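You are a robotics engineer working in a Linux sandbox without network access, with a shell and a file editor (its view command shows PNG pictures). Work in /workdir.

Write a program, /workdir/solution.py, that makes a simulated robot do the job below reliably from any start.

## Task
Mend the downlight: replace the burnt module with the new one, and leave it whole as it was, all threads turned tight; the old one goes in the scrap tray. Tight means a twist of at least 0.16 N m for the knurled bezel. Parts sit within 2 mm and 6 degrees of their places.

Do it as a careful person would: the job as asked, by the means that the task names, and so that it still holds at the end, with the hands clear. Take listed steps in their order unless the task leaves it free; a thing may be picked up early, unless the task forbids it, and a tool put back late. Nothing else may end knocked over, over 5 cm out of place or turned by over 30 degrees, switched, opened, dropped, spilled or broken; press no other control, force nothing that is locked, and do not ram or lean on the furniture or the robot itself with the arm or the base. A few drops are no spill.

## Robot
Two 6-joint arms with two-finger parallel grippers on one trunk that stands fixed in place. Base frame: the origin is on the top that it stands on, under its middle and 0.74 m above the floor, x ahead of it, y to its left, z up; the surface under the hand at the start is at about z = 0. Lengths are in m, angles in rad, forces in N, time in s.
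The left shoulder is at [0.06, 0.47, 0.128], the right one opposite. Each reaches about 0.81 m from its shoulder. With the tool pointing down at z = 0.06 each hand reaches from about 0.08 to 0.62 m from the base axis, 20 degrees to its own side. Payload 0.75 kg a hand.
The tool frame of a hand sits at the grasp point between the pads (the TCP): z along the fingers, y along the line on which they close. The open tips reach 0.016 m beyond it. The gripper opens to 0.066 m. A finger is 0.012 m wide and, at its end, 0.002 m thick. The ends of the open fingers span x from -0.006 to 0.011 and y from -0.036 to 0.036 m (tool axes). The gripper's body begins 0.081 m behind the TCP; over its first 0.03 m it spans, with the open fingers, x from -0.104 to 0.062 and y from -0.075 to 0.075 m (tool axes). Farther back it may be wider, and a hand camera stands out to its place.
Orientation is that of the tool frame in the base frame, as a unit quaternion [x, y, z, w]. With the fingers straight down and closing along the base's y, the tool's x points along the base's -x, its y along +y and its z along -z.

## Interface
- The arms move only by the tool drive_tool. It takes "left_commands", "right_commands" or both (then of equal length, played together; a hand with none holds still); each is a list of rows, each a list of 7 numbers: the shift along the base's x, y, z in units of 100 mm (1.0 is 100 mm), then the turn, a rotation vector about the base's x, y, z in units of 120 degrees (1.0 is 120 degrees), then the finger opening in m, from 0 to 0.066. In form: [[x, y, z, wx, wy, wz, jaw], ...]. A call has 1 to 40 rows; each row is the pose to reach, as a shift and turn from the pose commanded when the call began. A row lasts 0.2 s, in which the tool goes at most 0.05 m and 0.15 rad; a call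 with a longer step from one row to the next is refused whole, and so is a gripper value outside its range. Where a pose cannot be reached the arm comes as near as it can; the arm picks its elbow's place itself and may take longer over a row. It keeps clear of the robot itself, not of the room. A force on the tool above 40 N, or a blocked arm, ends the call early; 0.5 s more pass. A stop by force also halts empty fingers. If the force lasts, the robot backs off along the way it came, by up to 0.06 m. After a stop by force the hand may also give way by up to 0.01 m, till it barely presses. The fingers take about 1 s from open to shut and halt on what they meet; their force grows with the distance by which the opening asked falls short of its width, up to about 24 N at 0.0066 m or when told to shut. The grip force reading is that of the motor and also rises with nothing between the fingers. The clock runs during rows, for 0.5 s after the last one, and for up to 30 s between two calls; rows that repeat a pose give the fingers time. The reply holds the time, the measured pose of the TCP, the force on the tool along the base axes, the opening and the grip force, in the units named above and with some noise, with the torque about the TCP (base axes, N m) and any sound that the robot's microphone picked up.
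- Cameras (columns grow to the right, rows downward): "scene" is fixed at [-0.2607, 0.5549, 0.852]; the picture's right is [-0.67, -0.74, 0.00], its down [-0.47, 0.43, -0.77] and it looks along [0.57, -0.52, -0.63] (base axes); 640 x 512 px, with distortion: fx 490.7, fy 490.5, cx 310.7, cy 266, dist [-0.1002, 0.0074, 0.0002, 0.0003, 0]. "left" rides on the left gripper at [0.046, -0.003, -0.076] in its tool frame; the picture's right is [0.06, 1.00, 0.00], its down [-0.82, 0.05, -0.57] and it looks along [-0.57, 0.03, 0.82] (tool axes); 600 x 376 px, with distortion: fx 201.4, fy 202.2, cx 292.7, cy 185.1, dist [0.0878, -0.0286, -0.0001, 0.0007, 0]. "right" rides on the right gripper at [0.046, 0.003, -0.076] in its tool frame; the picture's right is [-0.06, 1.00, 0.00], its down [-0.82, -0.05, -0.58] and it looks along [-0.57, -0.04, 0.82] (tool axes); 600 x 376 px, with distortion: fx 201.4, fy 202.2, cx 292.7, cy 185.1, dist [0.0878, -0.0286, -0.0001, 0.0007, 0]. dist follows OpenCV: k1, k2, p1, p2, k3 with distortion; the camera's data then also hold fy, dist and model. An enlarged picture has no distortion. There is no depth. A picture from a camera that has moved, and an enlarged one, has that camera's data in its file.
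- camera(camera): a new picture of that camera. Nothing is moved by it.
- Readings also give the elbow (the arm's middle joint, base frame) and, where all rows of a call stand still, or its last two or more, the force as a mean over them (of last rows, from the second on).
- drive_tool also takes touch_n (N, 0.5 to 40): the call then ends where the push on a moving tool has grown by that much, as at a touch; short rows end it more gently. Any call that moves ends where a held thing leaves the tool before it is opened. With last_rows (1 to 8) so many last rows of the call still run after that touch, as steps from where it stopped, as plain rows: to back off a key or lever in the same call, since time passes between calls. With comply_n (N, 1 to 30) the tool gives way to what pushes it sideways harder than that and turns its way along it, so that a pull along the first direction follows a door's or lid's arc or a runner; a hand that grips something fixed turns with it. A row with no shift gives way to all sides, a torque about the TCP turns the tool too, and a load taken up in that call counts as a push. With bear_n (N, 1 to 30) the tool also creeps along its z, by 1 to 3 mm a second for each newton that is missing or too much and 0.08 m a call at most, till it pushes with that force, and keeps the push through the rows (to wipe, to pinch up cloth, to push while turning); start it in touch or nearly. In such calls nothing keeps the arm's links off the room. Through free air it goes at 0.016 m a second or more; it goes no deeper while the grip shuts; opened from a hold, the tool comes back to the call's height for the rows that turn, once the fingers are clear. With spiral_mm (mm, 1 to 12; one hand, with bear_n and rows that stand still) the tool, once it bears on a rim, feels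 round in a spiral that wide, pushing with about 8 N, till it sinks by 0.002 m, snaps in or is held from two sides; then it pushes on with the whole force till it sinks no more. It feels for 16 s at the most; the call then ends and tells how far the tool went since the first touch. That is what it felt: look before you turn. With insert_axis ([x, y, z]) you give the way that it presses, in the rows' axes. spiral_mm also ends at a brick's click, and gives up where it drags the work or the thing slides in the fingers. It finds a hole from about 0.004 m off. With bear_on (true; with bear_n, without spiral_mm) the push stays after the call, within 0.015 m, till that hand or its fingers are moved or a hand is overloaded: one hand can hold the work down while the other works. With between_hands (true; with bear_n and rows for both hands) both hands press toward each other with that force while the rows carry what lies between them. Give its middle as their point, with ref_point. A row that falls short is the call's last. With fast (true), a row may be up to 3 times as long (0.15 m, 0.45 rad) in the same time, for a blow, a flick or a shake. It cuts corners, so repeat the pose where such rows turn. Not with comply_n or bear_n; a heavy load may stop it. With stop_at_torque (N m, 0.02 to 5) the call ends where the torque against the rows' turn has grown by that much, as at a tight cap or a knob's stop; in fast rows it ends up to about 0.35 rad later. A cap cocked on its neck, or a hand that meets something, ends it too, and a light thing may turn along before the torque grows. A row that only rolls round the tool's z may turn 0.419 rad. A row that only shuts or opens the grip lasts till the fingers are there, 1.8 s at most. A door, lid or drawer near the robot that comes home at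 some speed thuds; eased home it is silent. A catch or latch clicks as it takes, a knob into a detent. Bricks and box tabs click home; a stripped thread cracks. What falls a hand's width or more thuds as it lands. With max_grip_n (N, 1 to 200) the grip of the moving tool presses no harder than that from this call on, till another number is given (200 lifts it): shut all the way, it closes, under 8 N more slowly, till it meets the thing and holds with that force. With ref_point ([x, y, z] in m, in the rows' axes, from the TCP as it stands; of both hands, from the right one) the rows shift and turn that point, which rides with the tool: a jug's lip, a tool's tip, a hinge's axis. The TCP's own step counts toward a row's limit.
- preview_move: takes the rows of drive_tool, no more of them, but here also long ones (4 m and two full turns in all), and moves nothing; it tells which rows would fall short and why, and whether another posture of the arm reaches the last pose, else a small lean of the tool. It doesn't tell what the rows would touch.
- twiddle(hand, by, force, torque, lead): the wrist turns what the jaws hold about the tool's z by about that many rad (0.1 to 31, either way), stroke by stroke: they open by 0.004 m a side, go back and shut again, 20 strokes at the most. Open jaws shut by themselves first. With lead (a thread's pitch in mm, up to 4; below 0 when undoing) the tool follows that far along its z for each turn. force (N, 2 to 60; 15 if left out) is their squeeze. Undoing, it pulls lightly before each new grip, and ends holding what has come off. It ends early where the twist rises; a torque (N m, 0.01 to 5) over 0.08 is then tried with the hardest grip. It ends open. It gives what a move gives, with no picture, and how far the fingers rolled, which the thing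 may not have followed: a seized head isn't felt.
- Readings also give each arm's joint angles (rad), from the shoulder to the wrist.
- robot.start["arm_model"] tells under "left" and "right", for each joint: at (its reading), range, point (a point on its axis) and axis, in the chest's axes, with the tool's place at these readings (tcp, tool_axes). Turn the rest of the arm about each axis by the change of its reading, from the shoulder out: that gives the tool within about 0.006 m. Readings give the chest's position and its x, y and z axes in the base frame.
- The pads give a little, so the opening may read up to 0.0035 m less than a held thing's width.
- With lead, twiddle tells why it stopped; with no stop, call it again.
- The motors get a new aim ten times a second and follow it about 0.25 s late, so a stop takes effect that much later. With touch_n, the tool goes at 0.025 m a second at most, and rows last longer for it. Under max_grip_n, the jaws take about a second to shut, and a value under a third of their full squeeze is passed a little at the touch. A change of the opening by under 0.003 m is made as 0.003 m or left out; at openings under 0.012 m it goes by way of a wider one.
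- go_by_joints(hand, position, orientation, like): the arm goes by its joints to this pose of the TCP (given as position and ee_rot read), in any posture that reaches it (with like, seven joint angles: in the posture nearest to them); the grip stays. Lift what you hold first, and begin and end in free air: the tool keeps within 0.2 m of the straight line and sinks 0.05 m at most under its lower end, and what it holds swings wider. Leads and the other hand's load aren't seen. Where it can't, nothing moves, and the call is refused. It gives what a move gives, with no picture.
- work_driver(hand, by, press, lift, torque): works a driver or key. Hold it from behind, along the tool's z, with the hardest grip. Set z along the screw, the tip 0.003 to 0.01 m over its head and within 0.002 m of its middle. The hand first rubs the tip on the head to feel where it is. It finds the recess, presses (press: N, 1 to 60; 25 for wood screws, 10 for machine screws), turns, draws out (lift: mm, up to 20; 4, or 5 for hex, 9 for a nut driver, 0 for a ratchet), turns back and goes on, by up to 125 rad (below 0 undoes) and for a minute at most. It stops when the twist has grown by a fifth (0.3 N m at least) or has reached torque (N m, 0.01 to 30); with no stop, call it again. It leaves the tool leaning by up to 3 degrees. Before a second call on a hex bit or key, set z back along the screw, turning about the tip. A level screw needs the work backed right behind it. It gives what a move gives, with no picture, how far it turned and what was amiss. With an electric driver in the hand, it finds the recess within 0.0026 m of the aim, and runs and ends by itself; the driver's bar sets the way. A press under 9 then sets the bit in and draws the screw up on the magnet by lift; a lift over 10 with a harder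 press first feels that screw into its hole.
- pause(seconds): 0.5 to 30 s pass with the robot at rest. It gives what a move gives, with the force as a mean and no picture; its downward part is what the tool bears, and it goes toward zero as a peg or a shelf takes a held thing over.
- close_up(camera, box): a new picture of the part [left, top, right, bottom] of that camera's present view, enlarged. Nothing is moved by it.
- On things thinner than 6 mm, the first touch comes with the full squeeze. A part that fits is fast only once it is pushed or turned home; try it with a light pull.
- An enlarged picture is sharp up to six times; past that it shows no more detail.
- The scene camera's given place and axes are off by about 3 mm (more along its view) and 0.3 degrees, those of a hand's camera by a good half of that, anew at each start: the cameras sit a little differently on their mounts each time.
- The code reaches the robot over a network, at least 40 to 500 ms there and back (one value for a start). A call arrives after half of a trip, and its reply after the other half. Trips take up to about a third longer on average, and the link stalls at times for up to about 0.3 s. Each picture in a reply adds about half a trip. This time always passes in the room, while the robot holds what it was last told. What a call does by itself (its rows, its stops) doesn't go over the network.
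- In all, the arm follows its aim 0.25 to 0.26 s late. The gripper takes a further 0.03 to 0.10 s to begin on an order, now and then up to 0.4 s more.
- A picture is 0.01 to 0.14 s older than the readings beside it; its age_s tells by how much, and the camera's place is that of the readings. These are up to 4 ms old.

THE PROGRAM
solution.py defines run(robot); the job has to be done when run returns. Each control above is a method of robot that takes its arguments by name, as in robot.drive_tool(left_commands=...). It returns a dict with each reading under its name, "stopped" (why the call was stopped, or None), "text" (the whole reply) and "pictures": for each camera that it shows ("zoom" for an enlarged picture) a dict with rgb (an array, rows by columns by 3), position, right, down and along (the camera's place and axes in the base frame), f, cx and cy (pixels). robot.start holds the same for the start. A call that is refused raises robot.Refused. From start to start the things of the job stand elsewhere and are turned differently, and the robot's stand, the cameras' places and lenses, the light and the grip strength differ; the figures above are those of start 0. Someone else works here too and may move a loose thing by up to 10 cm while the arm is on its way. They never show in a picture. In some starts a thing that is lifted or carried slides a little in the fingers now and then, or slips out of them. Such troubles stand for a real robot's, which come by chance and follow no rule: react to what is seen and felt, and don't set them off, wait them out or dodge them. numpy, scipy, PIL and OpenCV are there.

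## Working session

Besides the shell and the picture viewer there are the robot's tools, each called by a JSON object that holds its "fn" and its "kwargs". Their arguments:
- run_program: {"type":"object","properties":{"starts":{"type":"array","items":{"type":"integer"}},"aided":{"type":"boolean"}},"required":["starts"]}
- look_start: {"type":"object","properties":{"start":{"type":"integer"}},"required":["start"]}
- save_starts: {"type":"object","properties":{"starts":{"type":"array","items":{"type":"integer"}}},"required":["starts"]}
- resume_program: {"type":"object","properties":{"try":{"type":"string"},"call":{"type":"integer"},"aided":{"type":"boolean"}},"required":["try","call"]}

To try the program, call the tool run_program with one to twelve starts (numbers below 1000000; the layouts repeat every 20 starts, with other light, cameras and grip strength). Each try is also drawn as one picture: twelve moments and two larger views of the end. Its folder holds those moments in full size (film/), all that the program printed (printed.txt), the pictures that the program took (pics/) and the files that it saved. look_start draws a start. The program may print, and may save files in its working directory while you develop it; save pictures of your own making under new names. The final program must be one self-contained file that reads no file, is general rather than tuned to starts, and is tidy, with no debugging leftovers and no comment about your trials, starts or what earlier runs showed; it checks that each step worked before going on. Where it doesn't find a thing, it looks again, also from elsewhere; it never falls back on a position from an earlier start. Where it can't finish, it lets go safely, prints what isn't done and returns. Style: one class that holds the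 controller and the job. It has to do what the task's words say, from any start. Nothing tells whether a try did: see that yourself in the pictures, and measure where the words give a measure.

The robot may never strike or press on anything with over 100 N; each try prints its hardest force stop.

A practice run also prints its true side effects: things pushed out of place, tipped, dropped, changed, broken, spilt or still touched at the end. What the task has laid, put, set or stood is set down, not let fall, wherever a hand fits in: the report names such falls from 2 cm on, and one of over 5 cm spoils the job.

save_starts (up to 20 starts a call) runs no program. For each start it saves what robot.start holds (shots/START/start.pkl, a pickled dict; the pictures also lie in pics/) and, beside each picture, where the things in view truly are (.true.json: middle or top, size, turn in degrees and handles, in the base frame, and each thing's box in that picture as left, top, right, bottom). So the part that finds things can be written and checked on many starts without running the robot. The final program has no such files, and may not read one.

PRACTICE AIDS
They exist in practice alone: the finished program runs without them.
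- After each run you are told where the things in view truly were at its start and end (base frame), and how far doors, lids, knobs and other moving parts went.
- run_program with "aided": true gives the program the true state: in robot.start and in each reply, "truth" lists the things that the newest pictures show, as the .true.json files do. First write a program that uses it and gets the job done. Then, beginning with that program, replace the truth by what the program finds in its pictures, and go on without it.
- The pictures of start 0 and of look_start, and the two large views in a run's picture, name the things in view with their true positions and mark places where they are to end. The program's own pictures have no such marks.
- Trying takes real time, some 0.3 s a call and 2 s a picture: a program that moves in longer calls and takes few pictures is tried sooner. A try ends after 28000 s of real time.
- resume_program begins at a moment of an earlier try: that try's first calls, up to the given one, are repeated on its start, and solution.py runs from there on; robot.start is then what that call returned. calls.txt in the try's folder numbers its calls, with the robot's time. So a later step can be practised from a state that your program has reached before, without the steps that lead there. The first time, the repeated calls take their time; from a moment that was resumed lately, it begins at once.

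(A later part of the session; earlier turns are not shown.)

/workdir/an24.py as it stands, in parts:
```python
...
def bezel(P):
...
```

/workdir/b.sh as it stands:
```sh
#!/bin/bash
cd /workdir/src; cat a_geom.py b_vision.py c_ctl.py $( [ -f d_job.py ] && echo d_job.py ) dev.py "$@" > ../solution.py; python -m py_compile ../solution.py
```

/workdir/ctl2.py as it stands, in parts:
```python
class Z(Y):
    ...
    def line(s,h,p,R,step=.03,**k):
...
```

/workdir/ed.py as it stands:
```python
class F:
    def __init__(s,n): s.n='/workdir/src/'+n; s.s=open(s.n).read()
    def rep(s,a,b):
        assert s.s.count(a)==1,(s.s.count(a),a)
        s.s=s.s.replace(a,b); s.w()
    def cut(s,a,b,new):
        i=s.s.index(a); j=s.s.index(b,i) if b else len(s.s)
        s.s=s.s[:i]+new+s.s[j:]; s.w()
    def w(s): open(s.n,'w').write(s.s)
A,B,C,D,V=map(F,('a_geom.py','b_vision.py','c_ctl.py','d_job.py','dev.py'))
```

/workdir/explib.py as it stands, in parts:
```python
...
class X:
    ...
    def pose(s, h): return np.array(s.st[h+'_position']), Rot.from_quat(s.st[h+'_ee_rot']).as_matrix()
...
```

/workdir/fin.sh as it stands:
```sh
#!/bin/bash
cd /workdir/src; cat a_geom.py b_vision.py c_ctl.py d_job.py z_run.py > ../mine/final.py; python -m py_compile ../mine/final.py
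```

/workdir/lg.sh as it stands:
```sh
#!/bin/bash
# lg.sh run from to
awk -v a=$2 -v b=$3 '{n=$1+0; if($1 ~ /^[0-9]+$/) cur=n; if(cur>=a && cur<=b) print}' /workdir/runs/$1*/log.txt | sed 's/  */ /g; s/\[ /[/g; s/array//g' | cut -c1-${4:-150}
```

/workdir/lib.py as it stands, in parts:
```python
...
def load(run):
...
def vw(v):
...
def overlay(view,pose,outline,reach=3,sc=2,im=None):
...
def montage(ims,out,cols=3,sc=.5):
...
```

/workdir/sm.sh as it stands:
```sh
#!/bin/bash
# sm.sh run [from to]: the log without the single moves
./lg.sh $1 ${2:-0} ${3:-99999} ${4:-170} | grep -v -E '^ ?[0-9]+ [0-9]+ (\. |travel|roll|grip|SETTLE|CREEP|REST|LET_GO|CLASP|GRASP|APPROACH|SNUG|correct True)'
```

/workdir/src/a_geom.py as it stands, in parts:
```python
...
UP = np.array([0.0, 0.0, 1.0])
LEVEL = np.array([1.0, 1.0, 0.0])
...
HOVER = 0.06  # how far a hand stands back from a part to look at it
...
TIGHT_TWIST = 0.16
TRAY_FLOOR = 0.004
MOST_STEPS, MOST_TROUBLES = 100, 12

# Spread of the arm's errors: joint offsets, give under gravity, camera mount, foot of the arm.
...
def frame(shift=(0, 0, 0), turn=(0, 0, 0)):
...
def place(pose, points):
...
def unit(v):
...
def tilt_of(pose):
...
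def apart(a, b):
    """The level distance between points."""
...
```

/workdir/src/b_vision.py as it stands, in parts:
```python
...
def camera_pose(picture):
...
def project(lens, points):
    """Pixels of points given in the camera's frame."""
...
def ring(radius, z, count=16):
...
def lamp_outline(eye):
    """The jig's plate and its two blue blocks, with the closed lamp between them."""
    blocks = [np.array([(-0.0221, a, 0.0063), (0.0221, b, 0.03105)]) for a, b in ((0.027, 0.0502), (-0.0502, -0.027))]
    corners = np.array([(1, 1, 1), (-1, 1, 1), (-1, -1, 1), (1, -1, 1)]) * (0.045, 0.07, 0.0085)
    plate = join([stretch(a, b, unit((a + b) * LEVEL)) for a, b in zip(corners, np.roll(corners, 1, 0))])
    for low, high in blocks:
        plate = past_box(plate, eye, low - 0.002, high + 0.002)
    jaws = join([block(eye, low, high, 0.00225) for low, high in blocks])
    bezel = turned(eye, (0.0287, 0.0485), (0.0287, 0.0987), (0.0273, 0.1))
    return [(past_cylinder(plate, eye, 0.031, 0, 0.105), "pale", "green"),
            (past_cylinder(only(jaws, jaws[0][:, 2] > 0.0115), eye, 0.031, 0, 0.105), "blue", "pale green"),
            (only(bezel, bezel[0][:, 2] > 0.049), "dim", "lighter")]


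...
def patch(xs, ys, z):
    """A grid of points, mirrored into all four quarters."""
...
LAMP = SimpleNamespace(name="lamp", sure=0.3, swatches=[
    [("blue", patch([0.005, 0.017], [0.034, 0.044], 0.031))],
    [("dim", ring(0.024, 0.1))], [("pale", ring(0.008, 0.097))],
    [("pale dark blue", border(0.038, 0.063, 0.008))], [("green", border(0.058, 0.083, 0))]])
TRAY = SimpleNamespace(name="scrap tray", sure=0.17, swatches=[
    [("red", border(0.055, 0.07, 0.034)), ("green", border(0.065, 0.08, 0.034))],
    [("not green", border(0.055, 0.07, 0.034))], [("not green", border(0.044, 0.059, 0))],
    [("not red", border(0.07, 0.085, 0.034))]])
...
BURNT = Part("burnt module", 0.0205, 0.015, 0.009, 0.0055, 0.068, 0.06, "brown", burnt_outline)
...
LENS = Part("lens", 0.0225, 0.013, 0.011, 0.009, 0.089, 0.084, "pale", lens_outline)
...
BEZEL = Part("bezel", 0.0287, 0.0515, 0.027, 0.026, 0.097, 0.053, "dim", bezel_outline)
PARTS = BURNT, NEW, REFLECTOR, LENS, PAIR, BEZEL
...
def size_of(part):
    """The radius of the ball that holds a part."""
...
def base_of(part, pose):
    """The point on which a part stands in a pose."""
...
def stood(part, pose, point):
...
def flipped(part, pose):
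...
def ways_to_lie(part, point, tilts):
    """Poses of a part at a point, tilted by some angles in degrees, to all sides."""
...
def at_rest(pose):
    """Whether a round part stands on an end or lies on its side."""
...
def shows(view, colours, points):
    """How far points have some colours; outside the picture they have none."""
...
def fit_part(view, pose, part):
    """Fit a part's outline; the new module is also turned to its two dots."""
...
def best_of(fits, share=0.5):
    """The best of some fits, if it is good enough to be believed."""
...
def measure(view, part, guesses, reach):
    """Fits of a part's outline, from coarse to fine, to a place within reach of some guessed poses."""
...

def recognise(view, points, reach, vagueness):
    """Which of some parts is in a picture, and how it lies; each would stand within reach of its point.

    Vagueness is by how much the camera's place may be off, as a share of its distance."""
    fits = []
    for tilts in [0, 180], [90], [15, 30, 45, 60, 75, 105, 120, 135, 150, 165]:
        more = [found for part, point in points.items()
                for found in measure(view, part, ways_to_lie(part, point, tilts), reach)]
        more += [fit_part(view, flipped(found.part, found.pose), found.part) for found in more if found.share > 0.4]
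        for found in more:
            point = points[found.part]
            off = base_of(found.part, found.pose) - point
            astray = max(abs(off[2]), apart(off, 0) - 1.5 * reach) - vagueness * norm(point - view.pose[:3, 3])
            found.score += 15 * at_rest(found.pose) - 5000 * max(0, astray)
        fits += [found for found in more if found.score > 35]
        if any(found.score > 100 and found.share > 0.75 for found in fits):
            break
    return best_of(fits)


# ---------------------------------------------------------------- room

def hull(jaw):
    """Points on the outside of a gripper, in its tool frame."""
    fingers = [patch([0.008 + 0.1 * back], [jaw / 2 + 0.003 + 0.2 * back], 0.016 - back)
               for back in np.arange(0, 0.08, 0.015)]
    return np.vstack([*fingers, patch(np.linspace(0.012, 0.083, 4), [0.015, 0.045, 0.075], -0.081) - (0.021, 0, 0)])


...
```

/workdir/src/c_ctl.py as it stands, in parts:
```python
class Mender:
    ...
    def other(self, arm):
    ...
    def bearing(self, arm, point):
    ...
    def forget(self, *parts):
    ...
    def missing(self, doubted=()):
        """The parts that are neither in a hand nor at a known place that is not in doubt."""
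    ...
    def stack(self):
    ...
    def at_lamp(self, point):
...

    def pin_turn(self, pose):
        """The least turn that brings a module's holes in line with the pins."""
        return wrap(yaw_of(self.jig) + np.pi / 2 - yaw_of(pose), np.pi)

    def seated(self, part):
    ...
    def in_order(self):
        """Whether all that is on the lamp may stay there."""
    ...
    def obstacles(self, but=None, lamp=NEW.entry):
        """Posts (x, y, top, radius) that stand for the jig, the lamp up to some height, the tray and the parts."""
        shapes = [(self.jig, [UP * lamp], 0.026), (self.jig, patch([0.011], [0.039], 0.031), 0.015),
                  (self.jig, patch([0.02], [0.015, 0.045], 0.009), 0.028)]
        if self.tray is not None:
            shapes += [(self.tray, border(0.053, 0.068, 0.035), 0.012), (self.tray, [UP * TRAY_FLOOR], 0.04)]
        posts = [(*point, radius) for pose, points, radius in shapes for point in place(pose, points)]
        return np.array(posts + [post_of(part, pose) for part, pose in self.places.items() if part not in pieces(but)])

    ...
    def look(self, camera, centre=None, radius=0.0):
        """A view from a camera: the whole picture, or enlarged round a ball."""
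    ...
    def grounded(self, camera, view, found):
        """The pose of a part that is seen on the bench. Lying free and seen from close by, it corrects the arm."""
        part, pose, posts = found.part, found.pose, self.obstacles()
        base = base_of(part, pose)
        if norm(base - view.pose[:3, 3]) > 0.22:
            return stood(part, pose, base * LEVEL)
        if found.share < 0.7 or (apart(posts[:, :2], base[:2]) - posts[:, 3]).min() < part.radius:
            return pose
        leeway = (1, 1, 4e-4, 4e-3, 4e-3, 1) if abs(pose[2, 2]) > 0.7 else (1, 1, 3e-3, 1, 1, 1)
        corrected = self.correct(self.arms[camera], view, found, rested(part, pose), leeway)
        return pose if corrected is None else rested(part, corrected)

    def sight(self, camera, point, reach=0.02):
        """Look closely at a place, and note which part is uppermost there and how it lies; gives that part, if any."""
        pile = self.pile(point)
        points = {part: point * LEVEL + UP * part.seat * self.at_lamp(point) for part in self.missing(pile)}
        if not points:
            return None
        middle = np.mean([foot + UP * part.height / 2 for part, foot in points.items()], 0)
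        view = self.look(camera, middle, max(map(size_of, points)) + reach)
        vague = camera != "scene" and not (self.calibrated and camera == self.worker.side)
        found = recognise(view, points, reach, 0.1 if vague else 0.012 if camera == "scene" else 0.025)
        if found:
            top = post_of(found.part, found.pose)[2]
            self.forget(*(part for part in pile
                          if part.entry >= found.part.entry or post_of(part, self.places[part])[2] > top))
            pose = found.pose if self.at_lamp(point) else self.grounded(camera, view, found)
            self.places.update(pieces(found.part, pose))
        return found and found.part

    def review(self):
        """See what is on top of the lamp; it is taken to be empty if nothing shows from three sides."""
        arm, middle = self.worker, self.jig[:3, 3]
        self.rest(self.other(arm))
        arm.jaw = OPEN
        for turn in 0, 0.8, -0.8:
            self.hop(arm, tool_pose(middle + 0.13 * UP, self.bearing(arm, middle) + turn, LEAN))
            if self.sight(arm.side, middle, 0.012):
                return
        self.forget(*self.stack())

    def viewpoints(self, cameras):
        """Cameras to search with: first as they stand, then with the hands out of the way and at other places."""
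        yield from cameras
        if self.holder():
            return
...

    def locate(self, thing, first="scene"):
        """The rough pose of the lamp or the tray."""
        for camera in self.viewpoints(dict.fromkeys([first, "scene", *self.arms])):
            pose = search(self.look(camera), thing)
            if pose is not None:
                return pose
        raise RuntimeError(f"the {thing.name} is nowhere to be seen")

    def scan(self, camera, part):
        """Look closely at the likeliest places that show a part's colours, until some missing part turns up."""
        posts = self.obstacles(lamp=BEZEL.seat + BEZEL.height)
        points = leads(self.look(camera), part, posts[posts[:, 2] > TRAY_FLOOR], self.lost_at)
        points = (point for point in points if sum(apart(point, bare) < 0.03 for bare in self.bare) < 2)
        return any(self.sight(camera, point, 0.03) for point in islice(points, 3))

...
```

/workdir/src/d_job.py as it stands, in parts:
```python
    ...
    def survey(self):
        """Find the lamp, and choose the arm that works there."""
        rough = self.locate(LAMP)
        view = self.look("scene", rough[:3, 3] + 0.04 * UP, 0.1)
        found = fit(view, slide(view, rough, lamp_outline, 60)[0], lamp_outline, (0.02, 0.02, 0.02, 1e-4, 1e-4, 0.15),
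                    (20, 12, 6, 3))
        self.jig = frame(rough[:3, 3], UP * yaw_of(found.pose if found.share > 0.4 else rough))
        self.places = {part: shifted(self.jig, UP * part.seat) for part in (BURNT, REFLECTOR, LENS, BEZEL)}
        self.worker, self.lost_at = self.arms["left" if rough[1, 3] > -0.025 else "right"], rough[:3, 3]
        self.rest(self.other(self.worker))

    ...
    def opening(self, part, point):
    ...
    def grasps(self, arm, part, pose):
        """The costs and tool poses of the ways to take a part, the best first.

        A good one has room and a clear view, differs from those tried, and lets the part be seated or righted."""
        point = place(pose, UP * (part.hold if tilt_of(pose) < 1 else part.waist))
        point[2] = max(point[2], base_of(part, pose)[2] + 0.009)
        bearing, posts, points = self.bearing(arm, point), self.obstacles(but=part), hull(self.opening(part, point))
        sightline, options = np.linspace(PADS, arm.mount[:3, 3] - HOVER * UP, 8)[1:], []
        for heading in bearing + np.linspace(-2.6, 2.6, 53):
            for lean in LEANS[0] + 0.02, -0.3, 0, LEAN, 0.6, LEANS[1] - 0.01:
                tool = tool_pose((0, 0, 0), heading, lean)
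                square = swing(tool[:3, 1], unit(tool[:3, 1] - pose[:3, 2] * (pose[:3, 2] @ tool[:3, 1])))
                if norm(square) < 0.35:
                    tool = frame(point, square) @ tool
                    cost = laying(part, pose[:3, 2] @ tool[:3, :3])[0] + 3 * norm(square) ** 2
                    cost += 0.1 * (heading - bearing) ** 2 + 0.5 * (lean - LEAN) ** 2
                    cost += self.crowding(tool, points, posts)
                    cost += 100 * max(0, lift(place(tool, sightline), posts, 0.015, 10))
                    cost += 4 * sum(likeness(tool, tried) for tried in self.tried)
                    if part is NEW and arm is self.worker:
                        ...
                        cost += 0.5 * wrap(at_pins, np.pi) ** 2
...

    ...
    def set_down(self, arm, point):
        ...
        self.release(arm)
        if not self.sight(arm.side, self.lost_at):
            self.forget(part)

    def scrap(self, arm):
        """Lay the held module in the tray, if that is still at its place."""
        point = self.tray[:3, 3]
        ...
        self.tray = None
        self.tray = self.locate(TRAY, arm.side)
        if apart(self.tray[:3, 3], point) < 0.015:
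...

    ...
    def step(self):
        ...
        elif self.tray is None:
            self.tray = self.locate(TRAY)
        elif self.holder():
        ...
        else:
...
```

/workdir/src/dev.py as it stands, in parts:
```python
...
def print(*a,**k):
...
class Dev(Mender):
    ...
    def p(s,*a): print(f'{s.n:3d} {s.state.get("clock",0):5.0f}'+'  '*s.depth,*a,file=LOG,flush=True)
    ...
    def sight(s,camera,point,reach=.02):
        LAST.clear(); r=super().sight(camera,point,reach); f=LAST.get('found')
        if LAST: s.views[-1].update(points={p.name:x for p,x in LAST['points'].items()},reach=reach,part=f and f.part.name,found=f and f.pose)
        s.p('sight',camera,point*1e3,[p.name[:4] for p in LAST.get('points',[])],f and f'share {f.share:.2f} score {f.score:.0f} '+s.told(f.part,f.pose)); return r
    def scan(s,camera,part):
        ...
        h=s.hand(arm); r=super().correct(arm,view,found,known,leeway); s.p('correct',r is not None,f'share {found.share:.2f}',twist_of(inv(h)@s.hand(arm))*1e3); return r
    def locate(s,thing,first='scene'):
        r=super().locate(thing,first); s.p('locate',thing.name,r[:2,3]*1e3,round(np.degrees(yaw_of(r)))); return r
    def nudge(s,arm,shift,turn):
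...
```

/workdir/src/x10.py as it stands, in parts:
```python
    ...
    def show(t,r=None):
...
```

```bash
cd /workdir; python - <<'E'
from ed import *
B.rep('''def recognise(view, points, reach, vagueness):''','''def is_brown(view, found):
    points = ring(0.85 * found.part.radius, 0.4 * found.part.height, 32)
    return shows(view, "brown", place(found.pose, points)).mean() > 0.3


def recognise(view, points, reach, vagueness):''')
B.rep('''        fits += [found for found in more if found.score > 35]
''','''        fits += [found for found in more if found.score > 35 and is_brown(view, found) == (found.part is BURNT)]
''')
C.rep('''            if self.sight(arm.side, middle, 0.012):
                return
        self.forget(*self.stack())
''','''            if self.sight(arm.side, middle, 0.012):
                break
        else:
            self.forget(*self.stack())
        if self.seated(BEZEL) and self.seated(LENS):
            if shows(self.look(arm.side), "pale", middle + ring(0.01, LENS.seat + LENS.height)).mean() < 0.5:
                self.forget(LENS)
''')
C.rep('''        """See what is on top of the lamp; it is taken to be empty if nothing shows from three sides."""''',
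'''        """See what is on top of the lamp, from three sides if need be, and that the lens shows in the bezel."""''')
C.rep('''    def locate(self, thing, first="scene"):
        """The rough pose of the lamp or the tray."""
        for camera in self.viewpoints(dict.fromkeys([first, "scene", *self.arms])):
''','''    def locate(self, thing, *cameras):
        """The rough pose of the lamp or the tray."""
        for camera in self.viewpoints(cameras):
''')
D.rep("rough = self.locate(LAMP)",'rough = self.locate(LAMP, "scene")')
D.rep("self.tray = self.locate(TRAY, arm.side)",'self.tray = self.locate(TRAY, arm.side, "scene", self.other(arm).side)')
D.rep("self.tray = self.locate(TRAY)",'self.tray = self.locate(TRAY, "scene", *self.arms)')
D.rep('''        if not self.sight(arm.side, self.lost_at):
            self.forget(part)
''','''        if not self.sight(arm.side, self.lost_at):
            self.forget(part)
        if self.stack() and self.in_order():
            self.review()
''')
V.rep('''    def locate(s,thing,first='scene'):
        r=super().locate(thing,first)''','''    def locate(s,thing,*c):
        r=super().locate(thing,*c)''')
E
./sm.sh 036_start40 340 470 | cut -c1-175
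```

```text
341 491 sight right [291.42 -53.28 6.59] ['lens'] share 0.90 score 121 lens at [286.69 -49.58 -0.45] tilt 179.4 yaw 180.0
345 501 sight right [286.68 -49.6 6.5 ] ['lens'] share 0.91 score 124 lens at [288.19 -49.12 -0.01] tilt 179.1 yaw 180.0
357 515 inspect lens at [287.99 -48.65 10.6 ] tilt 178.5 yaw 180.0 d [0.27 0.75 -0.67] 1.4
357 515 ==== step {'beze': [237, -155, 26, 0], 'burn': [362, 143, 11, 0], 'new ': [367, -146, 68, 0], 'refl': [366, -146, 80, 0]}
358 515 SET_DOWN right [340. -360. 0.]
374 541 sight right [339.83 -359.59 21.13] ['lens'] share 0.84 score 110 lens at [340.75 -359.91 -0.3 ] tilt 89.9 yaw 125.9
374 541 ==== step {'beze': [237, -155, 26, 0], 'burn': [362, 143, 11, 0], 'new ': [367, -146, 68, 0], 'refl': [366, -146, 80, 0], 'lens': [341, -360, 23, 90]}
374 541 TAKE lens
378 552 sight right [340.75 -359.91 22.5 ] ['lens'] share 0.85 score 87 lens at [340.4 -358.75 -0.27] tilt 90.2 yaw -94.2
Trouble: the fingers meet something on their way to the lens.
381 557 ==== recover {'beze': [237, -155, 26, 0], 'burn': [362, 143, 11, 0], 'new ': [367, -146, 68, 0], 'refl': [366, -146, 80, 0]}
388 566 REVIEW
390 570 sight right [366.67 -145.33 0. ] ['new ', 'refl', 'lens', 'refl'] share 0.82 score 145 new module at [-0.31 0.25 59.73] tilt 0.2 yaw -89.5
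390 570 ==== step {'beze': [237, -155, 26, 0], 'burn': [362, 143, 11, 0], 'new ': [366, -145, 67, 0]}
390 570 FIND
390 570 scan scene reflector
392 570 sight scene [348.95 -367.89 0. ] ['refl', 'lens', 'refl'] share 0.85 score 156 lens at [344.05 -360.61 -3.52] tilt 89.8 yaw 35.9
392 570 ==== step {'beze': [237, -155, 26, 0], 'burn': [362, 143, 11, 0], 'new ': [366, -145, 67, 0], 'lens': [344, -361, 23, 90]}
392 570 FIND
392 570 scan scene reflector
394 570 sight scene [381.67 -240. 0. ] ['refl'] None
395 570 sight scene [-5.71 -180.71 0. ] ['refl'] None
396 570 sight scene [5. -125. 0.] ['refl'] None
396 570 scan left reflector
398 570 sight left [420. 5. 0.] ['refl'] None
399 570 sight left [440. -75. 0.] ['refl'] None
400 570 sight left [387.73 345. 0. ] ['refl'] None
400 570 scan right reflector
402 570 sight right [370.83 5.83 0. ] ['refl'] None
403 570 sight right [330. 150. 0.] ['refl'] None
404 570 sight right [327.5 35. 0. ] ['refl'] None
404 570 REVIEW
406 588 sight right [366.67 -145.33 0. ] ['new ', 'refl'] share 0.82 score 142 new module at [-0.09 0.54 60.06] tilt 0.1 yaw -89.5
407 593 scan scene reflector
409 593 sight scene [386.67 -251.67 0. ] ['refl'] share 0.72 score 87 reflector at [373.36 -202.21 17.3 ] tilt 89.3 yaw -104.9
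409 593 ==== step {'beze': [237, -155, 26, 0], 'burn': [362, 143, 11, 0], 'lens': [344, -361, 23, 90], 'new ': [367, -145, 68, 0], 'refl': [373, -202, 23, 89]}
409 593 TAKE reflector
412 600 sight right [373.36 -202.21 22.61] ['refl'] None
412 600 ==== step {'beze': [237, -155, 26, 0], 'burn': [362, 143, 11, 0], 'lens': [344, -361, 23, 90], 'new ': [367, -145, 68, 0]}
412 600 FIND
412 600 scan scene reflector
414 600 sight scene [373.12 -323.12 0. ] ['refl'] None
415 600 sight scene [390. -250. 0.] ['refl'] share 0.75 score 92 reflector at [372.95 -202.07 17.58] tilt 89.3 yaw -104.7
415 600 ==== step {'beze': [237, -155, 26, 0], 'burn': [362, 143, 11, 0], 'lens': [344, -361, 23, 90], 'new ': [367, -145, 68, 0], 'refl': [373, -202, 23, 89]}
415 600 TAKE reflector
419 616 sight right [372.95 -202.07 22.61] ['refl'] None
419 616 ==== step {'beze': [237, -155, 26, 0], 'burn': [362, 143, 11, 0], 'lens': [344, -361, 23, 90], 'new ': [367, -145, 68, 0]}
419 616 FIND
419 616 scan scene reflector
421 616 sight scene [398. -340. 0.] ['refl'] None
422 616 sight scene [385. -245.71 0. ] ['refl'] share 0.68 score 84 reflector at [375.88 -206.7 13.34] tilt 89.3 yaw -104.5
422 616 ==== step {'beze': [237, -155, 26, 0], 'burn': [362, 143, 11, 0], 'lens': [344, -361, 23, 90], 'new ': [367, -145, 68, 0], 'refl': [376, -207, 23, 89]}
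422 616 TAKE reflector
426 631 sight right [375.88 -206.7 22.6 ] ['refl'] None
426 631 ==== step {'beze': [237, -155, 26, 0], 'burn': [362, 143, 11, 0], 'lens': [344, -361, 23, 90], 'new ': [367, -145, 68, 0]}
426 631 FIND
426 631 scan scene reflector
428 631 sight scene [378.57 -331.43 0. ] ['refl'] None
429 631 sight scene [387.5 -252.5 0. ] ['refl'] share 0.75 score 93 reflector at [373.12 -201.98 17.53] tilt 89.3 yaw -104.9
429 631 ==== step {'beze': [237, -155, 26, 0], 'burn': [362, 143, 11, 0], 'lens': [344, -361, 23, 90], 'new ': [367, -145, 68, 0], 'refl': [373, -202, 23, 89]}
429 631 TAKE reflector
433 646 sight right [373.12 -201.98 22.61] ['refl'] None
433 646 ==== step {'beze': [237, -155, 26, 0], 'burn': [362, 143, 11, 0], 'lens': [344, -361, 23, 90], 'new ': [367, -145, 68, 0]}
433 646 FIND
433 646 scan scene reflector
435 646 sight scene [398. -340. 0.] ['refl'] None
436 646 sight scene [385.83 -245. 0. ] ['refl'] share 0.71 score 89 reflector at [375.61 -206.11 13.86] tilt 89.5 yaw -104.7
436 646 ==== step {'beze': [237, -155, 26, 0], 'burn': [362, 143, 11, 0], 'lens': [344, -361, 23, 90], 'new ': [367, -145, 68, 0], 'refl': [376, -206, 23, 90]}
436 646 TAKE reflector
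440 661 sight right [375.61 -206.11 22.58] ['refl'] None
440 661 ==== step {'beze': [237, -155, 26, 0], 'burn': [362, 143, 11, 0], 'lens': [344, -361, 23, 90], 'new ': [367, -145, 68, 0]}
440 661 FIND
440 661 scan scene reflector
442 661 sight scene [375.62 -325.62 0. ] ['refl'] None
443 661 sight scene [386.67 -251.67 0. ] ['refl'] share 0.74 score 98 reflector at [374.08 -203.5 16.05] tilt 89.4 yaw -104.9
443 661 ==== step {'beze': [237, -155, 26, 0], 'burn': [362, 143, 11, 0], 'lens': [344, -361, 23, 90], 'new ': [367, -145, 68, 0], 'refl': [374, -203, 23, 89]}
443 661 TAKE reflector
447 673 sight right [374.08 -203.5 22.6 ] ['refl'] share 0.61 score 44 reflector at [360.7 -186.83 -1.58] tilt 89.5 yaw 75.1
451 681 sight right [360.7 -186.83 21. ] ['refl'] None
451 681 ==== step {'beze': [237, -155, 26, 0], 'burn': [362, 143, 11, 0], 'lens': [344, -361, 23, 90], 'new ': [367, -145, 68, 0]}
451 681 FIND
451 681 scan scene reflector
453 681 sight scene [357.5 -302.5 0. ] ['refl'] None
454 681 sight scene [387.5 -250. 0. ] ['refl'] share 0.71 score 90 reflector at [377.52 -209.45 10.64] tilt 88.5 yaw -104.7
454 681 ==== step {'beze': [237, -155, 26, 0], 'burn': [362, 143, 11, 0], 'lens': [344, -361, 23, 90], 'new ': [367, -145, 68, 0], 'refl': [378, -209, 23, 88]}
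454 681 TAKE reflector
458 691 sight right [377.52 -209.45 22.73] ['refl'] None
458 691 ==== step {'beze': [237, -155, 26, 0], 'burn': [362, 143, 11, 0], 'lens': [344, -361, 23, 90], 'new ': [367, -145, 68, 0]}
458 691 FIND
458 691 scan scene reflector
460 691 sight scene [387.5 -252.5 0. ] ['refl'] share 0.70 score 88 reflector at [374.28 -203.78 15.82] tilt 89.2 yaw -104.7
460 691 ==== step {'beze': [237, -155, 26, 0], 'burn': [362, 143, 11, 0], 'lens': [344, -361, 23, 90], 'new ': [367, -145, 68, 0], 'refl': [374, -204, 23, 89]}
460 691 TAKE reflector
464 704 sight right [374.28 -203.78 22.62] ['refl'] share 0.62 score 44 reflector at [360.33 -186.85 -1.17] tilt 89.6 yaw 75.0
468 710 sight right [360.33 -186.85 21.4 ] ['refl'] None
468 710 ==== step {'beze': [237, -155, 26, 0], 'burn': [362, 143, 11, 0], 'lens': [344, -361, 23, 90], 'new ': [367, -145, 68, 0]}
468 710 FIND
468 710 scan scene reflector
470 710 sight scene [391. -290. 0.] ['refl'] None
```

```bash
cd /workdir; ./lg.sh 036_start40 374 388 170; python - <<'E'
from an60 import *
L=pickle.load(open('runs/036_start40/log.pkl','rb'))
for n in range(374,386):
    r=L[n-1][2]
    if 'right_position' in r:
        P=frame(r['right_position'],Rotation.from_quat(r['right_ee_rot']).as_rotvec())
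        print(n,P[:3,3]*1e3,'z',P[:3,2],'x',P[:3,0],'wrist',place(P,(0,0,-.2))*1e3,'elbow',np.array(r['right_elbow'])*1e3,np.array(r['right_joint angles']))
E
```

```text
374 541 correct True share 0.84 [-0. -0. -0. 0.01 0. -0. ]
374 541 sight right [339.83 -359.59 21.13] ['lens'] share 0.84 score 110 lens at [340.75 -359.91 -0.3 ] tilt 89.9 yaw 125.9
374 541 ==== step {'beze': [237, -155, 26, 0], 'burn': [362, 143, 11, 0], 'new ': [367, -146, 68, 0], 'refl': [366, -146, 80, 0], 'lens': [341, -360, 23, 90]}
374 541 TAKE lens
374 541 REST left
374 541 APPROACH right lens 
375 544 travel err [-0.2 0.9 0.4] r [-28. -217.5 69.1] tilt [-0. 44.7] q6 -2.38 F [-0.5, 1.0, -2.4] M [-0.02, -0.08, -0.04] w 0.0622
376 551 travel err [-2.4 0.9 43.7] r [-28. -172.5 112.1] tilt [-0.8 -36.7] q6 -0.69 F [-2.4, -3.0, -0.2] M [0.05, 0.03, 0.04] w 0.0622
377 552 travel err [0.3 1.9 1.8] r [-25.2 -171.6 70.2] tilt [-0.1 -36.9] q6 -0.63 F [-1.2, 0.3, 4.1] M [0.44, 0.02, 0.08] w 0.0622
378 552 correct True share 0.85 [0. 0. -0. 0. -0. -0.]
378 552 sight right [340.75 -359.91 22.5 ] ['lens'] share 0.85 score 87 lens at [340.4 -358.75 -0.27] tilt 90.2 yaw -94.2
378 552 GRASP right lens 
379 555 travel err [-0.2 0.4 -0.8] r [-26.6 -210.5 56.2] tilt [-0.8 -37. ] q6 -0.65 F [2.8, 1.9, -1.8] M [0.04, -0.03, -0.04] w 0.0622
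379 555 CREEP right 0.007
380 556 . -7.0 r [-25.4 -210.6 51.1] tilt [-0. -36.4] q6 -0.65 F [-1.1, -0.2, 8.5] M [1.37, -0.09, 0.28] w 0.0622
381 557 . -7.0 r [-23.9 -209.7 49.9] tilt [0.4 -36.1] q6 -0.63 F [-4.1, -4.5, 19.1] M [2.86, -0.26, 0.79] w 0.0622
Trouble: the fingers meet something on their way to the lens.
381 557 ==== recover {'beze': [237, -155, 26, 0], 'burn': [362, 143, 11, 0], 'new ': [367, -146, 68, 0], 'refl': [366, -146, 80, 0]}
382 559 LET_GO right
382 559 CREEP right 0.008
383 560 . 8.0 r [-25.3 -210.4 55.1] tilt [-0.4 -37.1] q6 -0.64 F [-2.4, -1.7, -0.5] M [0.0, -0.02, 0.01] w 0.0622
384 561 . 8.0 r [-24.7 -209.1 62.5] tilt [-0.5 -37. ] q6 -0.65 F [-0.4, -1.3, -2.5] M [0.04, -0.06, 0.0] w 0.0622
385 562 . 8.0 r [-23.3 -208.8 70.4] tilt [0.4 -36.1] q6 -0.67 F [2.4, 2.5, -0.3] M [-0.04, -0.04, -0.06] w 0.0622
386 563 . 8.0 r [-24.7 -210. 78.4] tilt [-0.2 -36.6] q6 -0.68 F [0.4, -0.2, -1.8] M [0.06, -0.05, 0.0] w 0.0622
387 564 . 1.9 r [-24.1 -209.6 80.4] tilt [0.8 -35.8] q6 -0.68 F [2.1, 2.0, -0.9] M [0.05, 0.06, 0.02] w 0.0622
388 566 travel err [0.5 -0.1 -0.4] r [-23.6 -209.8 98. ] tilt [0.9 -36. ] q6 -0.71 F [-0.9, 0.5, -1.7] M [-0.01, -0.09, -0.05] w 0.0622
388 566 REVIEW
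388 566 REST left
375 [ 343.6 -383.1   77.7] z [ 0.06  0.77 -0.63] x [-0.   -0.63 -0.78] wrist [ 331.86 -538.07  203.59] elbow [ 134.9 -489.1  424.1] [-0.24  0.06  0.    2.34  0.97  1.19 -2.38]
376 [ 333.6 -312.1  116.8] z [-0.02 -0.6  -0.8 ] x [ 0.  -0.8  0.6] wrist [ 337.36 -192.69  277.2 ] elbow [ 147.  -382.8  407.9] [ 0.79  0.22  0.    1.81 -0.42  1.61 -0.69]
377 [ 335.8 -311.1   74.9] z [-0.01 -0.6  -0.8 ] x [-0.  -0.8  0.6] wrist [ 337.86 -190.9   234.73] elbow [ 161.1 -369.   398.9] [ 0.79  0.29  0.    1.86 -0.43  1.5  -0.63]
379 [ 334.6 -350.    60.8] z [-0.02 -0.6  -0.8 ] x [-0.01 -0.8   0.6 ] wrist [ 338.63 -229.39  220.29] elbow [ 159.2 -384.   403.8] [ 0.71  0.25  0.    1.98 -0.47  1.4  -0.65]
380 [ 335.6 -350.2   55.9] z [-0.01 -0.59 -0.81] x [-0.   -0.81  0.59] wrist [ 337.03 -231.93  217.18] elbow [ 158.9 -385.1  404. ] [ 0.71  0.25  0.    2.   -0.47  1.37 -0.65]
381 [ 337.  -349.3   54.8] z [ 0.   -0.59 -0.81] x [-0.02 -0.81  0.59] wrist [ 336.8  -232.03  216.81] elbow [ 158.8 -384.9  405. ] [ 0.71  0.25  0.    2.   -0.47  1.36 -0.64]
382 [ 336.7 -348.8   54.5] z [ 0.01 -0.59 -0.81] x [-0.02 -0.81  0.59] wrist [ 335.42 -231.53  216.51] elbow [ 158.8 -384.9  405. ] [ 0.71  0.25  0.    2.   -0.47  1.36 -0.63]
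383 [ 335.8 -349.9   59.6] z [-0.01 -0.61 -0.8 ] x [-0.02 -0.8   0.61] wrist [ 338.67 -228.79  218.73] elbow [ 160.  -383.   403.9] [ 0.71  0.25  0.    1.98 -0.47  1.4  -0.64]
384 [ 336.5 -348.6   67.1] z [-0.02 -0.6  -0.8 ] x [-0.01 -0.8   0.6 ] wrist [ 339.55 -227.91  226.55] elbow [ 157.1 -386.1  404.9] [ 0.71  0.24  0.    1.97 -0.47  1.42 -0.65]
385 [ 337.8 -348.4   75.3] z [ 0.   -0.59 -0.81] x [-0.01 -0.81  0.59] wrist [ 337.33 -231.06  237.26] elbow [ 151.2 -391.1  409. ] [ 0.71  0.21  0.    1.97 -0.47  1.42 -0.67]
```

View /workdir/start0/pics/000_scene.png

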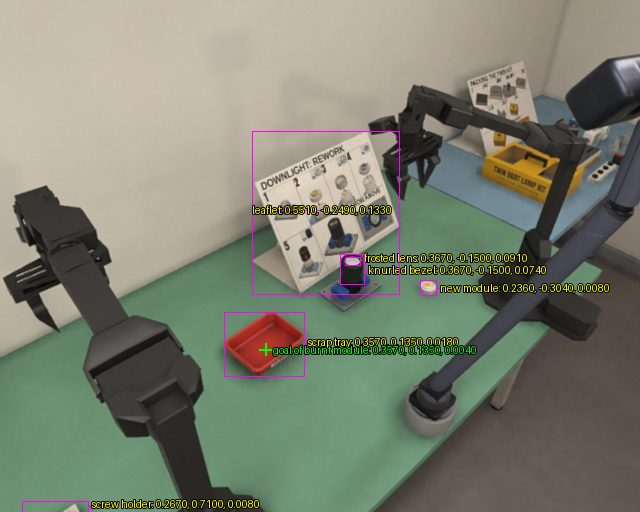

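```bash
cd /workdir; cat > an73.py <<'E'
from lib import *
C=[]
for d in glob.glob('shots/*'):
    s=pickle.load(open(d+'/start.pkl','rb')); pic=s['pictures']['scene']; cam=camera_pose(pic)
    for side in 'left','right':
        P=frame(s[side+'_position'],Rotation.from_quat(s[side+'_ee_rot']).as_rotvec())
        c=place(P,(-.04,0,-.11)); ray=unit(c-cam[:3,3]); px=project(pic,place(inv(cam),c)); H,W=pic['rgb'].shape[:2]
        if 70<px[0]<W-70 and 70<px[1]<H-70: C.append((abs(ray@P[:3,1]),d,side,P,pic,cam,px,norm(c-cam[:3,3])))
C.sort(key=lambda c:-c[0]); ims=[]
for a,d,side,P,pic,cam,px,dist in C[:6]:
    h=int(.17*pic['f']/dist); sc=500/(2*h); x0,y0=int(px[0])-h,int(px[1])-h
    im=Image.fromarray((255*(pic['rgb']/255)**.6).astype(np.uint8)).crop((x0,y0,x0+2*h,y0+2*h)).resize((500,500),Image.BICUBIC); dr=ImageDraw.Draw(im)
    def ln(a,b,c): q=(project(pic,place(inv(cam)@P,np.array([a,b],float)))+.5-(x0,y0))*sc; dr.line(q.ravel().tolist(),fill=c)
    for x in (-.15,-.1,-.05,0,.05): ln((x,0,0),(x,0,-.25),(255,255,0))
    for z in (0,-.05,-.1,-.15,-.2,-.25): ln((-.15,0,z),(.05,0,z),(255,255,0))
    dr.text((3,3),f'{d} {side} {a:.2f}',fill=(255,0,255)); ims.append(im)
montage(ims,'mine/show.png',3,1)
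E
python an73.py
```

```text
(no output)
```

View /workdir/mine/show.png

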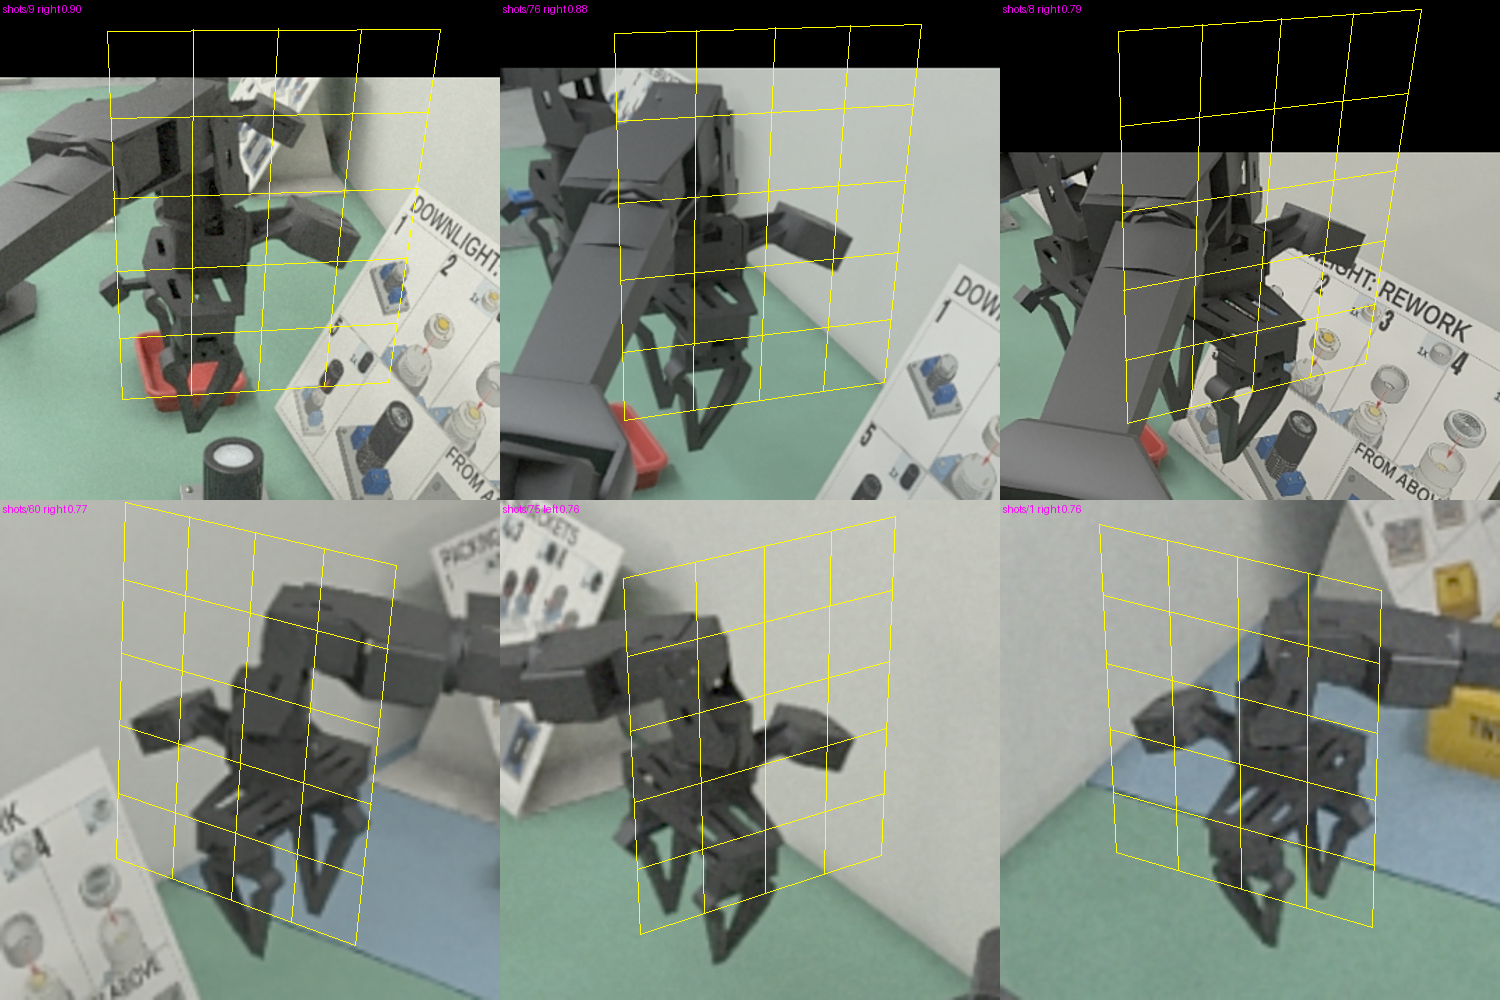

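```bash
cd /workdir; python - <<'E'
from ed import *
B.rep('''    return np.vstack([*fingers, patch(np.linspace(0.012, 0.083, 4), [0.015, 0.045, 0.075], -0.081) - (0.021, 0, 0)])
''','''    body = patch(np.linspace(0.012, 0.083, 4), [0.015, 0.045, 0.075], -0.081) - (0.021, 0, 0)
    bracket = [(x, y, z) for x, z in ((-0.112, -0.092), (-0.125, -0.118)) for y in (-0.03, 0, 0.03)]
    return np.vstack([*fingers, body, bracket])
''')
D.rep('''        bearing, posts, points = self.bearing(arm, point), self.obstacles(but=part), hull(self.opening(part, point))
''','''        bearing, posts = self.bearing(arm, point), self.obstacles(but=part)
        points = np.vstack([hull(self.opening(part, point)) - back * UP for back in (0, HOVER / 2, HOVER)])
''')
B.cut('def recognise(view','    return best_of(fits)\n\n\n# ---','''def recognise(view, candidates, reach, vagueness):
    """Which of some (part, point) is in a picture, and how it lies; the part would stand within reach of the point.

    Vagueness is by how much the camera's place may be off, as a share of its distance."""
    fits = []
    for tilts in [0, 180], [90], [15, 30, 45, 60, 75, 105, 120, 135, 150, 165]:
        for part, point in candidates:
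            more = measure(view, part, ways_to_lie(part, point, tilts), reach)
            more += [fit_part(view, flipped(part, found.pose), part) for found in more if found.share > 0.4]
            for found in more:
                off = base_of(part, found.pose) - point
                astray = max(abs(off[2]), apart(off, 0) - 1.5 * reach) - vagueness * norm(point - view.pose[:3, 3])
                found.score += 15 * at_rest(found.pose) - 5000 * max(0, astray)
            fits += [found for found in more if found.score > 35 and is_brown(view, found) == (part is BURNT)]
        if any(found.score > 100 and found.share > 0.75 for found in fits):
            break
''')
C.rep('''        points = {part: point * LEVEL + UP * part.seat * self.at_lamp(point) for part in self.missing(pile)}
        if not points:
            return None
        middle = np.mean([foot + UP * part.height / 2 for part, foot in points.items()], 0)
        view = self.look(camera, middle, max(map(size_of, points)) + reach)
''','''        candidates = [(part, point * LEVEL + UP * z) for part in self.missing(pile) for z in self.levels(part, point)]
        if not candidates:
            return None
        middle = np.mean([foot + UP * part.height / 2 for part, foot in candidates], 0)
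        view = self.look(camera, middle, max(size_of(part) for part, _ in candidates) + reach)
''')
C.rep("found = recognise(view, points, reach,","found = recognise(view, candidates, reach,")
C.rep('''    def pin_turn(self, pose):''','''    def levels(self, part, point):
        """The heights at which a part may stand at a place: on the lamp, on the bench or on a block of the jig."""
        if self.at_lamp(point):
            return [part.seat]
        return [0, BLOCK_HEIGHT] if apart(point, self.jig[:3, 3]) < 0.075 else [0]

    def pin_turn(self, pose):''')
A.rep("TRAY_FLOOR = 0.004\n","TRAY_FLOOR = 0.004\nBLOCK_HEIGHT = 0.031\n")
C.rep("patch([0.011], [0.039], 0.031)","patch([0.011], [0.039], BLOCK_HEIGHT)")
B.rep("patch([0.005, 0.017], [0.034, 0.044], 0.031)","patch([0.005, 0.017], [0.034, 0.044], BLOCK_HEIGHT)")
B.rep("(0.0221, b, 0.03105)","(0.0221, b, BLOCK_HEIGHT)")
C.rep("apart(point, bare) < 0.03","apart(point, bare) < 0.04")
V.rep("points={p.name:x for p,x in LAST['points'].items()}","points={p.name:x for p,x in LAST['points'][::-1]}")
V.rep("[p.name[:4] for p in LAST.get('points',[])]","[p.name[:4] for p,_ in LAST.get('points',[])]")
E
grep -n "recognise" an42.py; cat > an74.py <<'E'
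from lib import *
N={p.name:p for p in PARTS}; ims=[]
for v in load('036_start40'):
    if v['n'] in (412,419,426,433,440,447,458,464,468):
        view=vw(v); c=[(N[n],p+UP*z) for n,p in v['points'].items() for z in (0,.031)]
        f=recognise(view,c,.02,.025); print(v['n'],f and (f.share,f.score,base_of(f.part,f.pose)*1e3,np.degrees(tilt_of(f.pose))))
        ims.append(overlay(view,f.pose,f.part.outline) if f else Image.open(v['file']).resize((1200,752)))
montage(ims,'mine/show.png',3,.35)
E
python an74.py
```

```text
9:    f=recognise(view,{p:pt for p in ([part] if part not in (LENS,REFLECTOR) else [LENS,REFLECTOR,PAIR])},.02,.012 if v["tag"]=="scene" else .025); t=time.process_time()-t
412 None
419 (np.float64(0.9129882246255875), np.float64(79.75858695507048), array([ 362.93, -188.41,   30.9 ]), np.float64(90.33333032761165))
426 None
433 (np.float64(0.8636495461066563), np.float64(73.83794553279876), array([ 363.03, -188.35,   31.1 ]), np.float64(89.82275872533572))
440 None
447 (np.float64(0.7240179900079966), np.float64(57.08215880095958), array([ 362.05, -187.26,   27.41]), np.float64(91.02381371041163))
458 None
464 (np.float64(0.7094979377929121), np.float64(54.706383391424744), array([ 362.14, -187.35,   27.27]), np.float64(88.96804296030172))
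468 (np.float64(0.9312583655118942), np.float64(140.90823262631892), array([ 362.82, -188.25,   30.68]), np.float64(89.89613145855772))
```

View /workdir/mine/show.png

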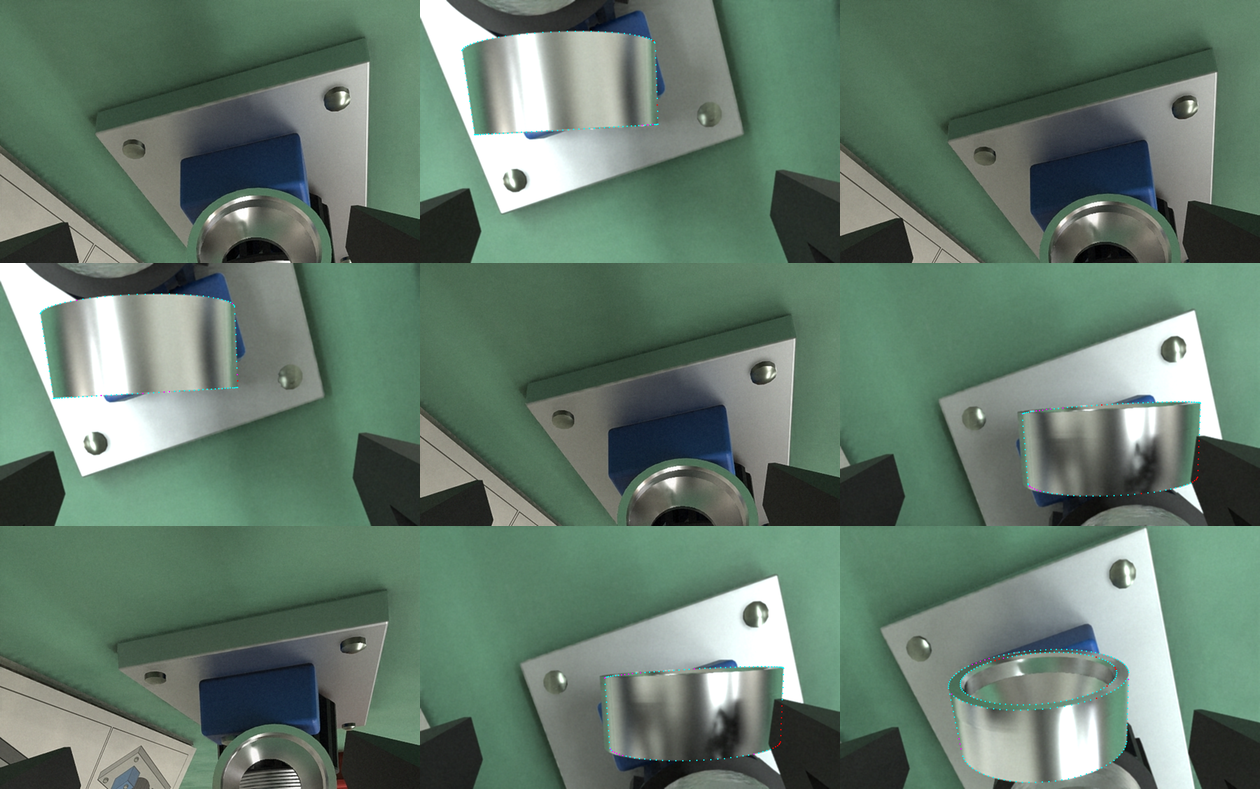

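```bash
cd /workdir; python - <<'E'
from ed import *
C.rep('''            return stood(part, pose, base * LEVEL)
''','''            return stood(part, pose, base * LEVEL + UP * min(self.levels(part, base), key=lambda z: abs(z - base[2])))
''')
E
sed -i 's/recognise(view,{p:pt for p in (\(.*\))},.02/recognise(view,[(p,pt) for p in (\1)],.02/' an42.py; grep -n recognise an42.py; ./fin.sh; python lint.py; ./b.sh x9.py
```

```text
9:    f=recognise(view,[(p,pt) for p in ([part] if part not in (LENS,REFLECTOR) else [LENS,REFLECTOR,PAIR])],.02,.012 if v["tag"]=="scene" else .025); t=time.process_time()-t
unused run
unused __init__
const INTER_AREA
const INTER_LINEAR
const BORDER_CONSTANT
const BORDER_REPLICATE
332 123 blocks = [np.array([(-0.0221, a, 0.0063), (0.0221, b, BLOCK_HEIGHT)]) for a, b in ((0.027, 0.0502), (-0.0502, -0.027))]
1626
```

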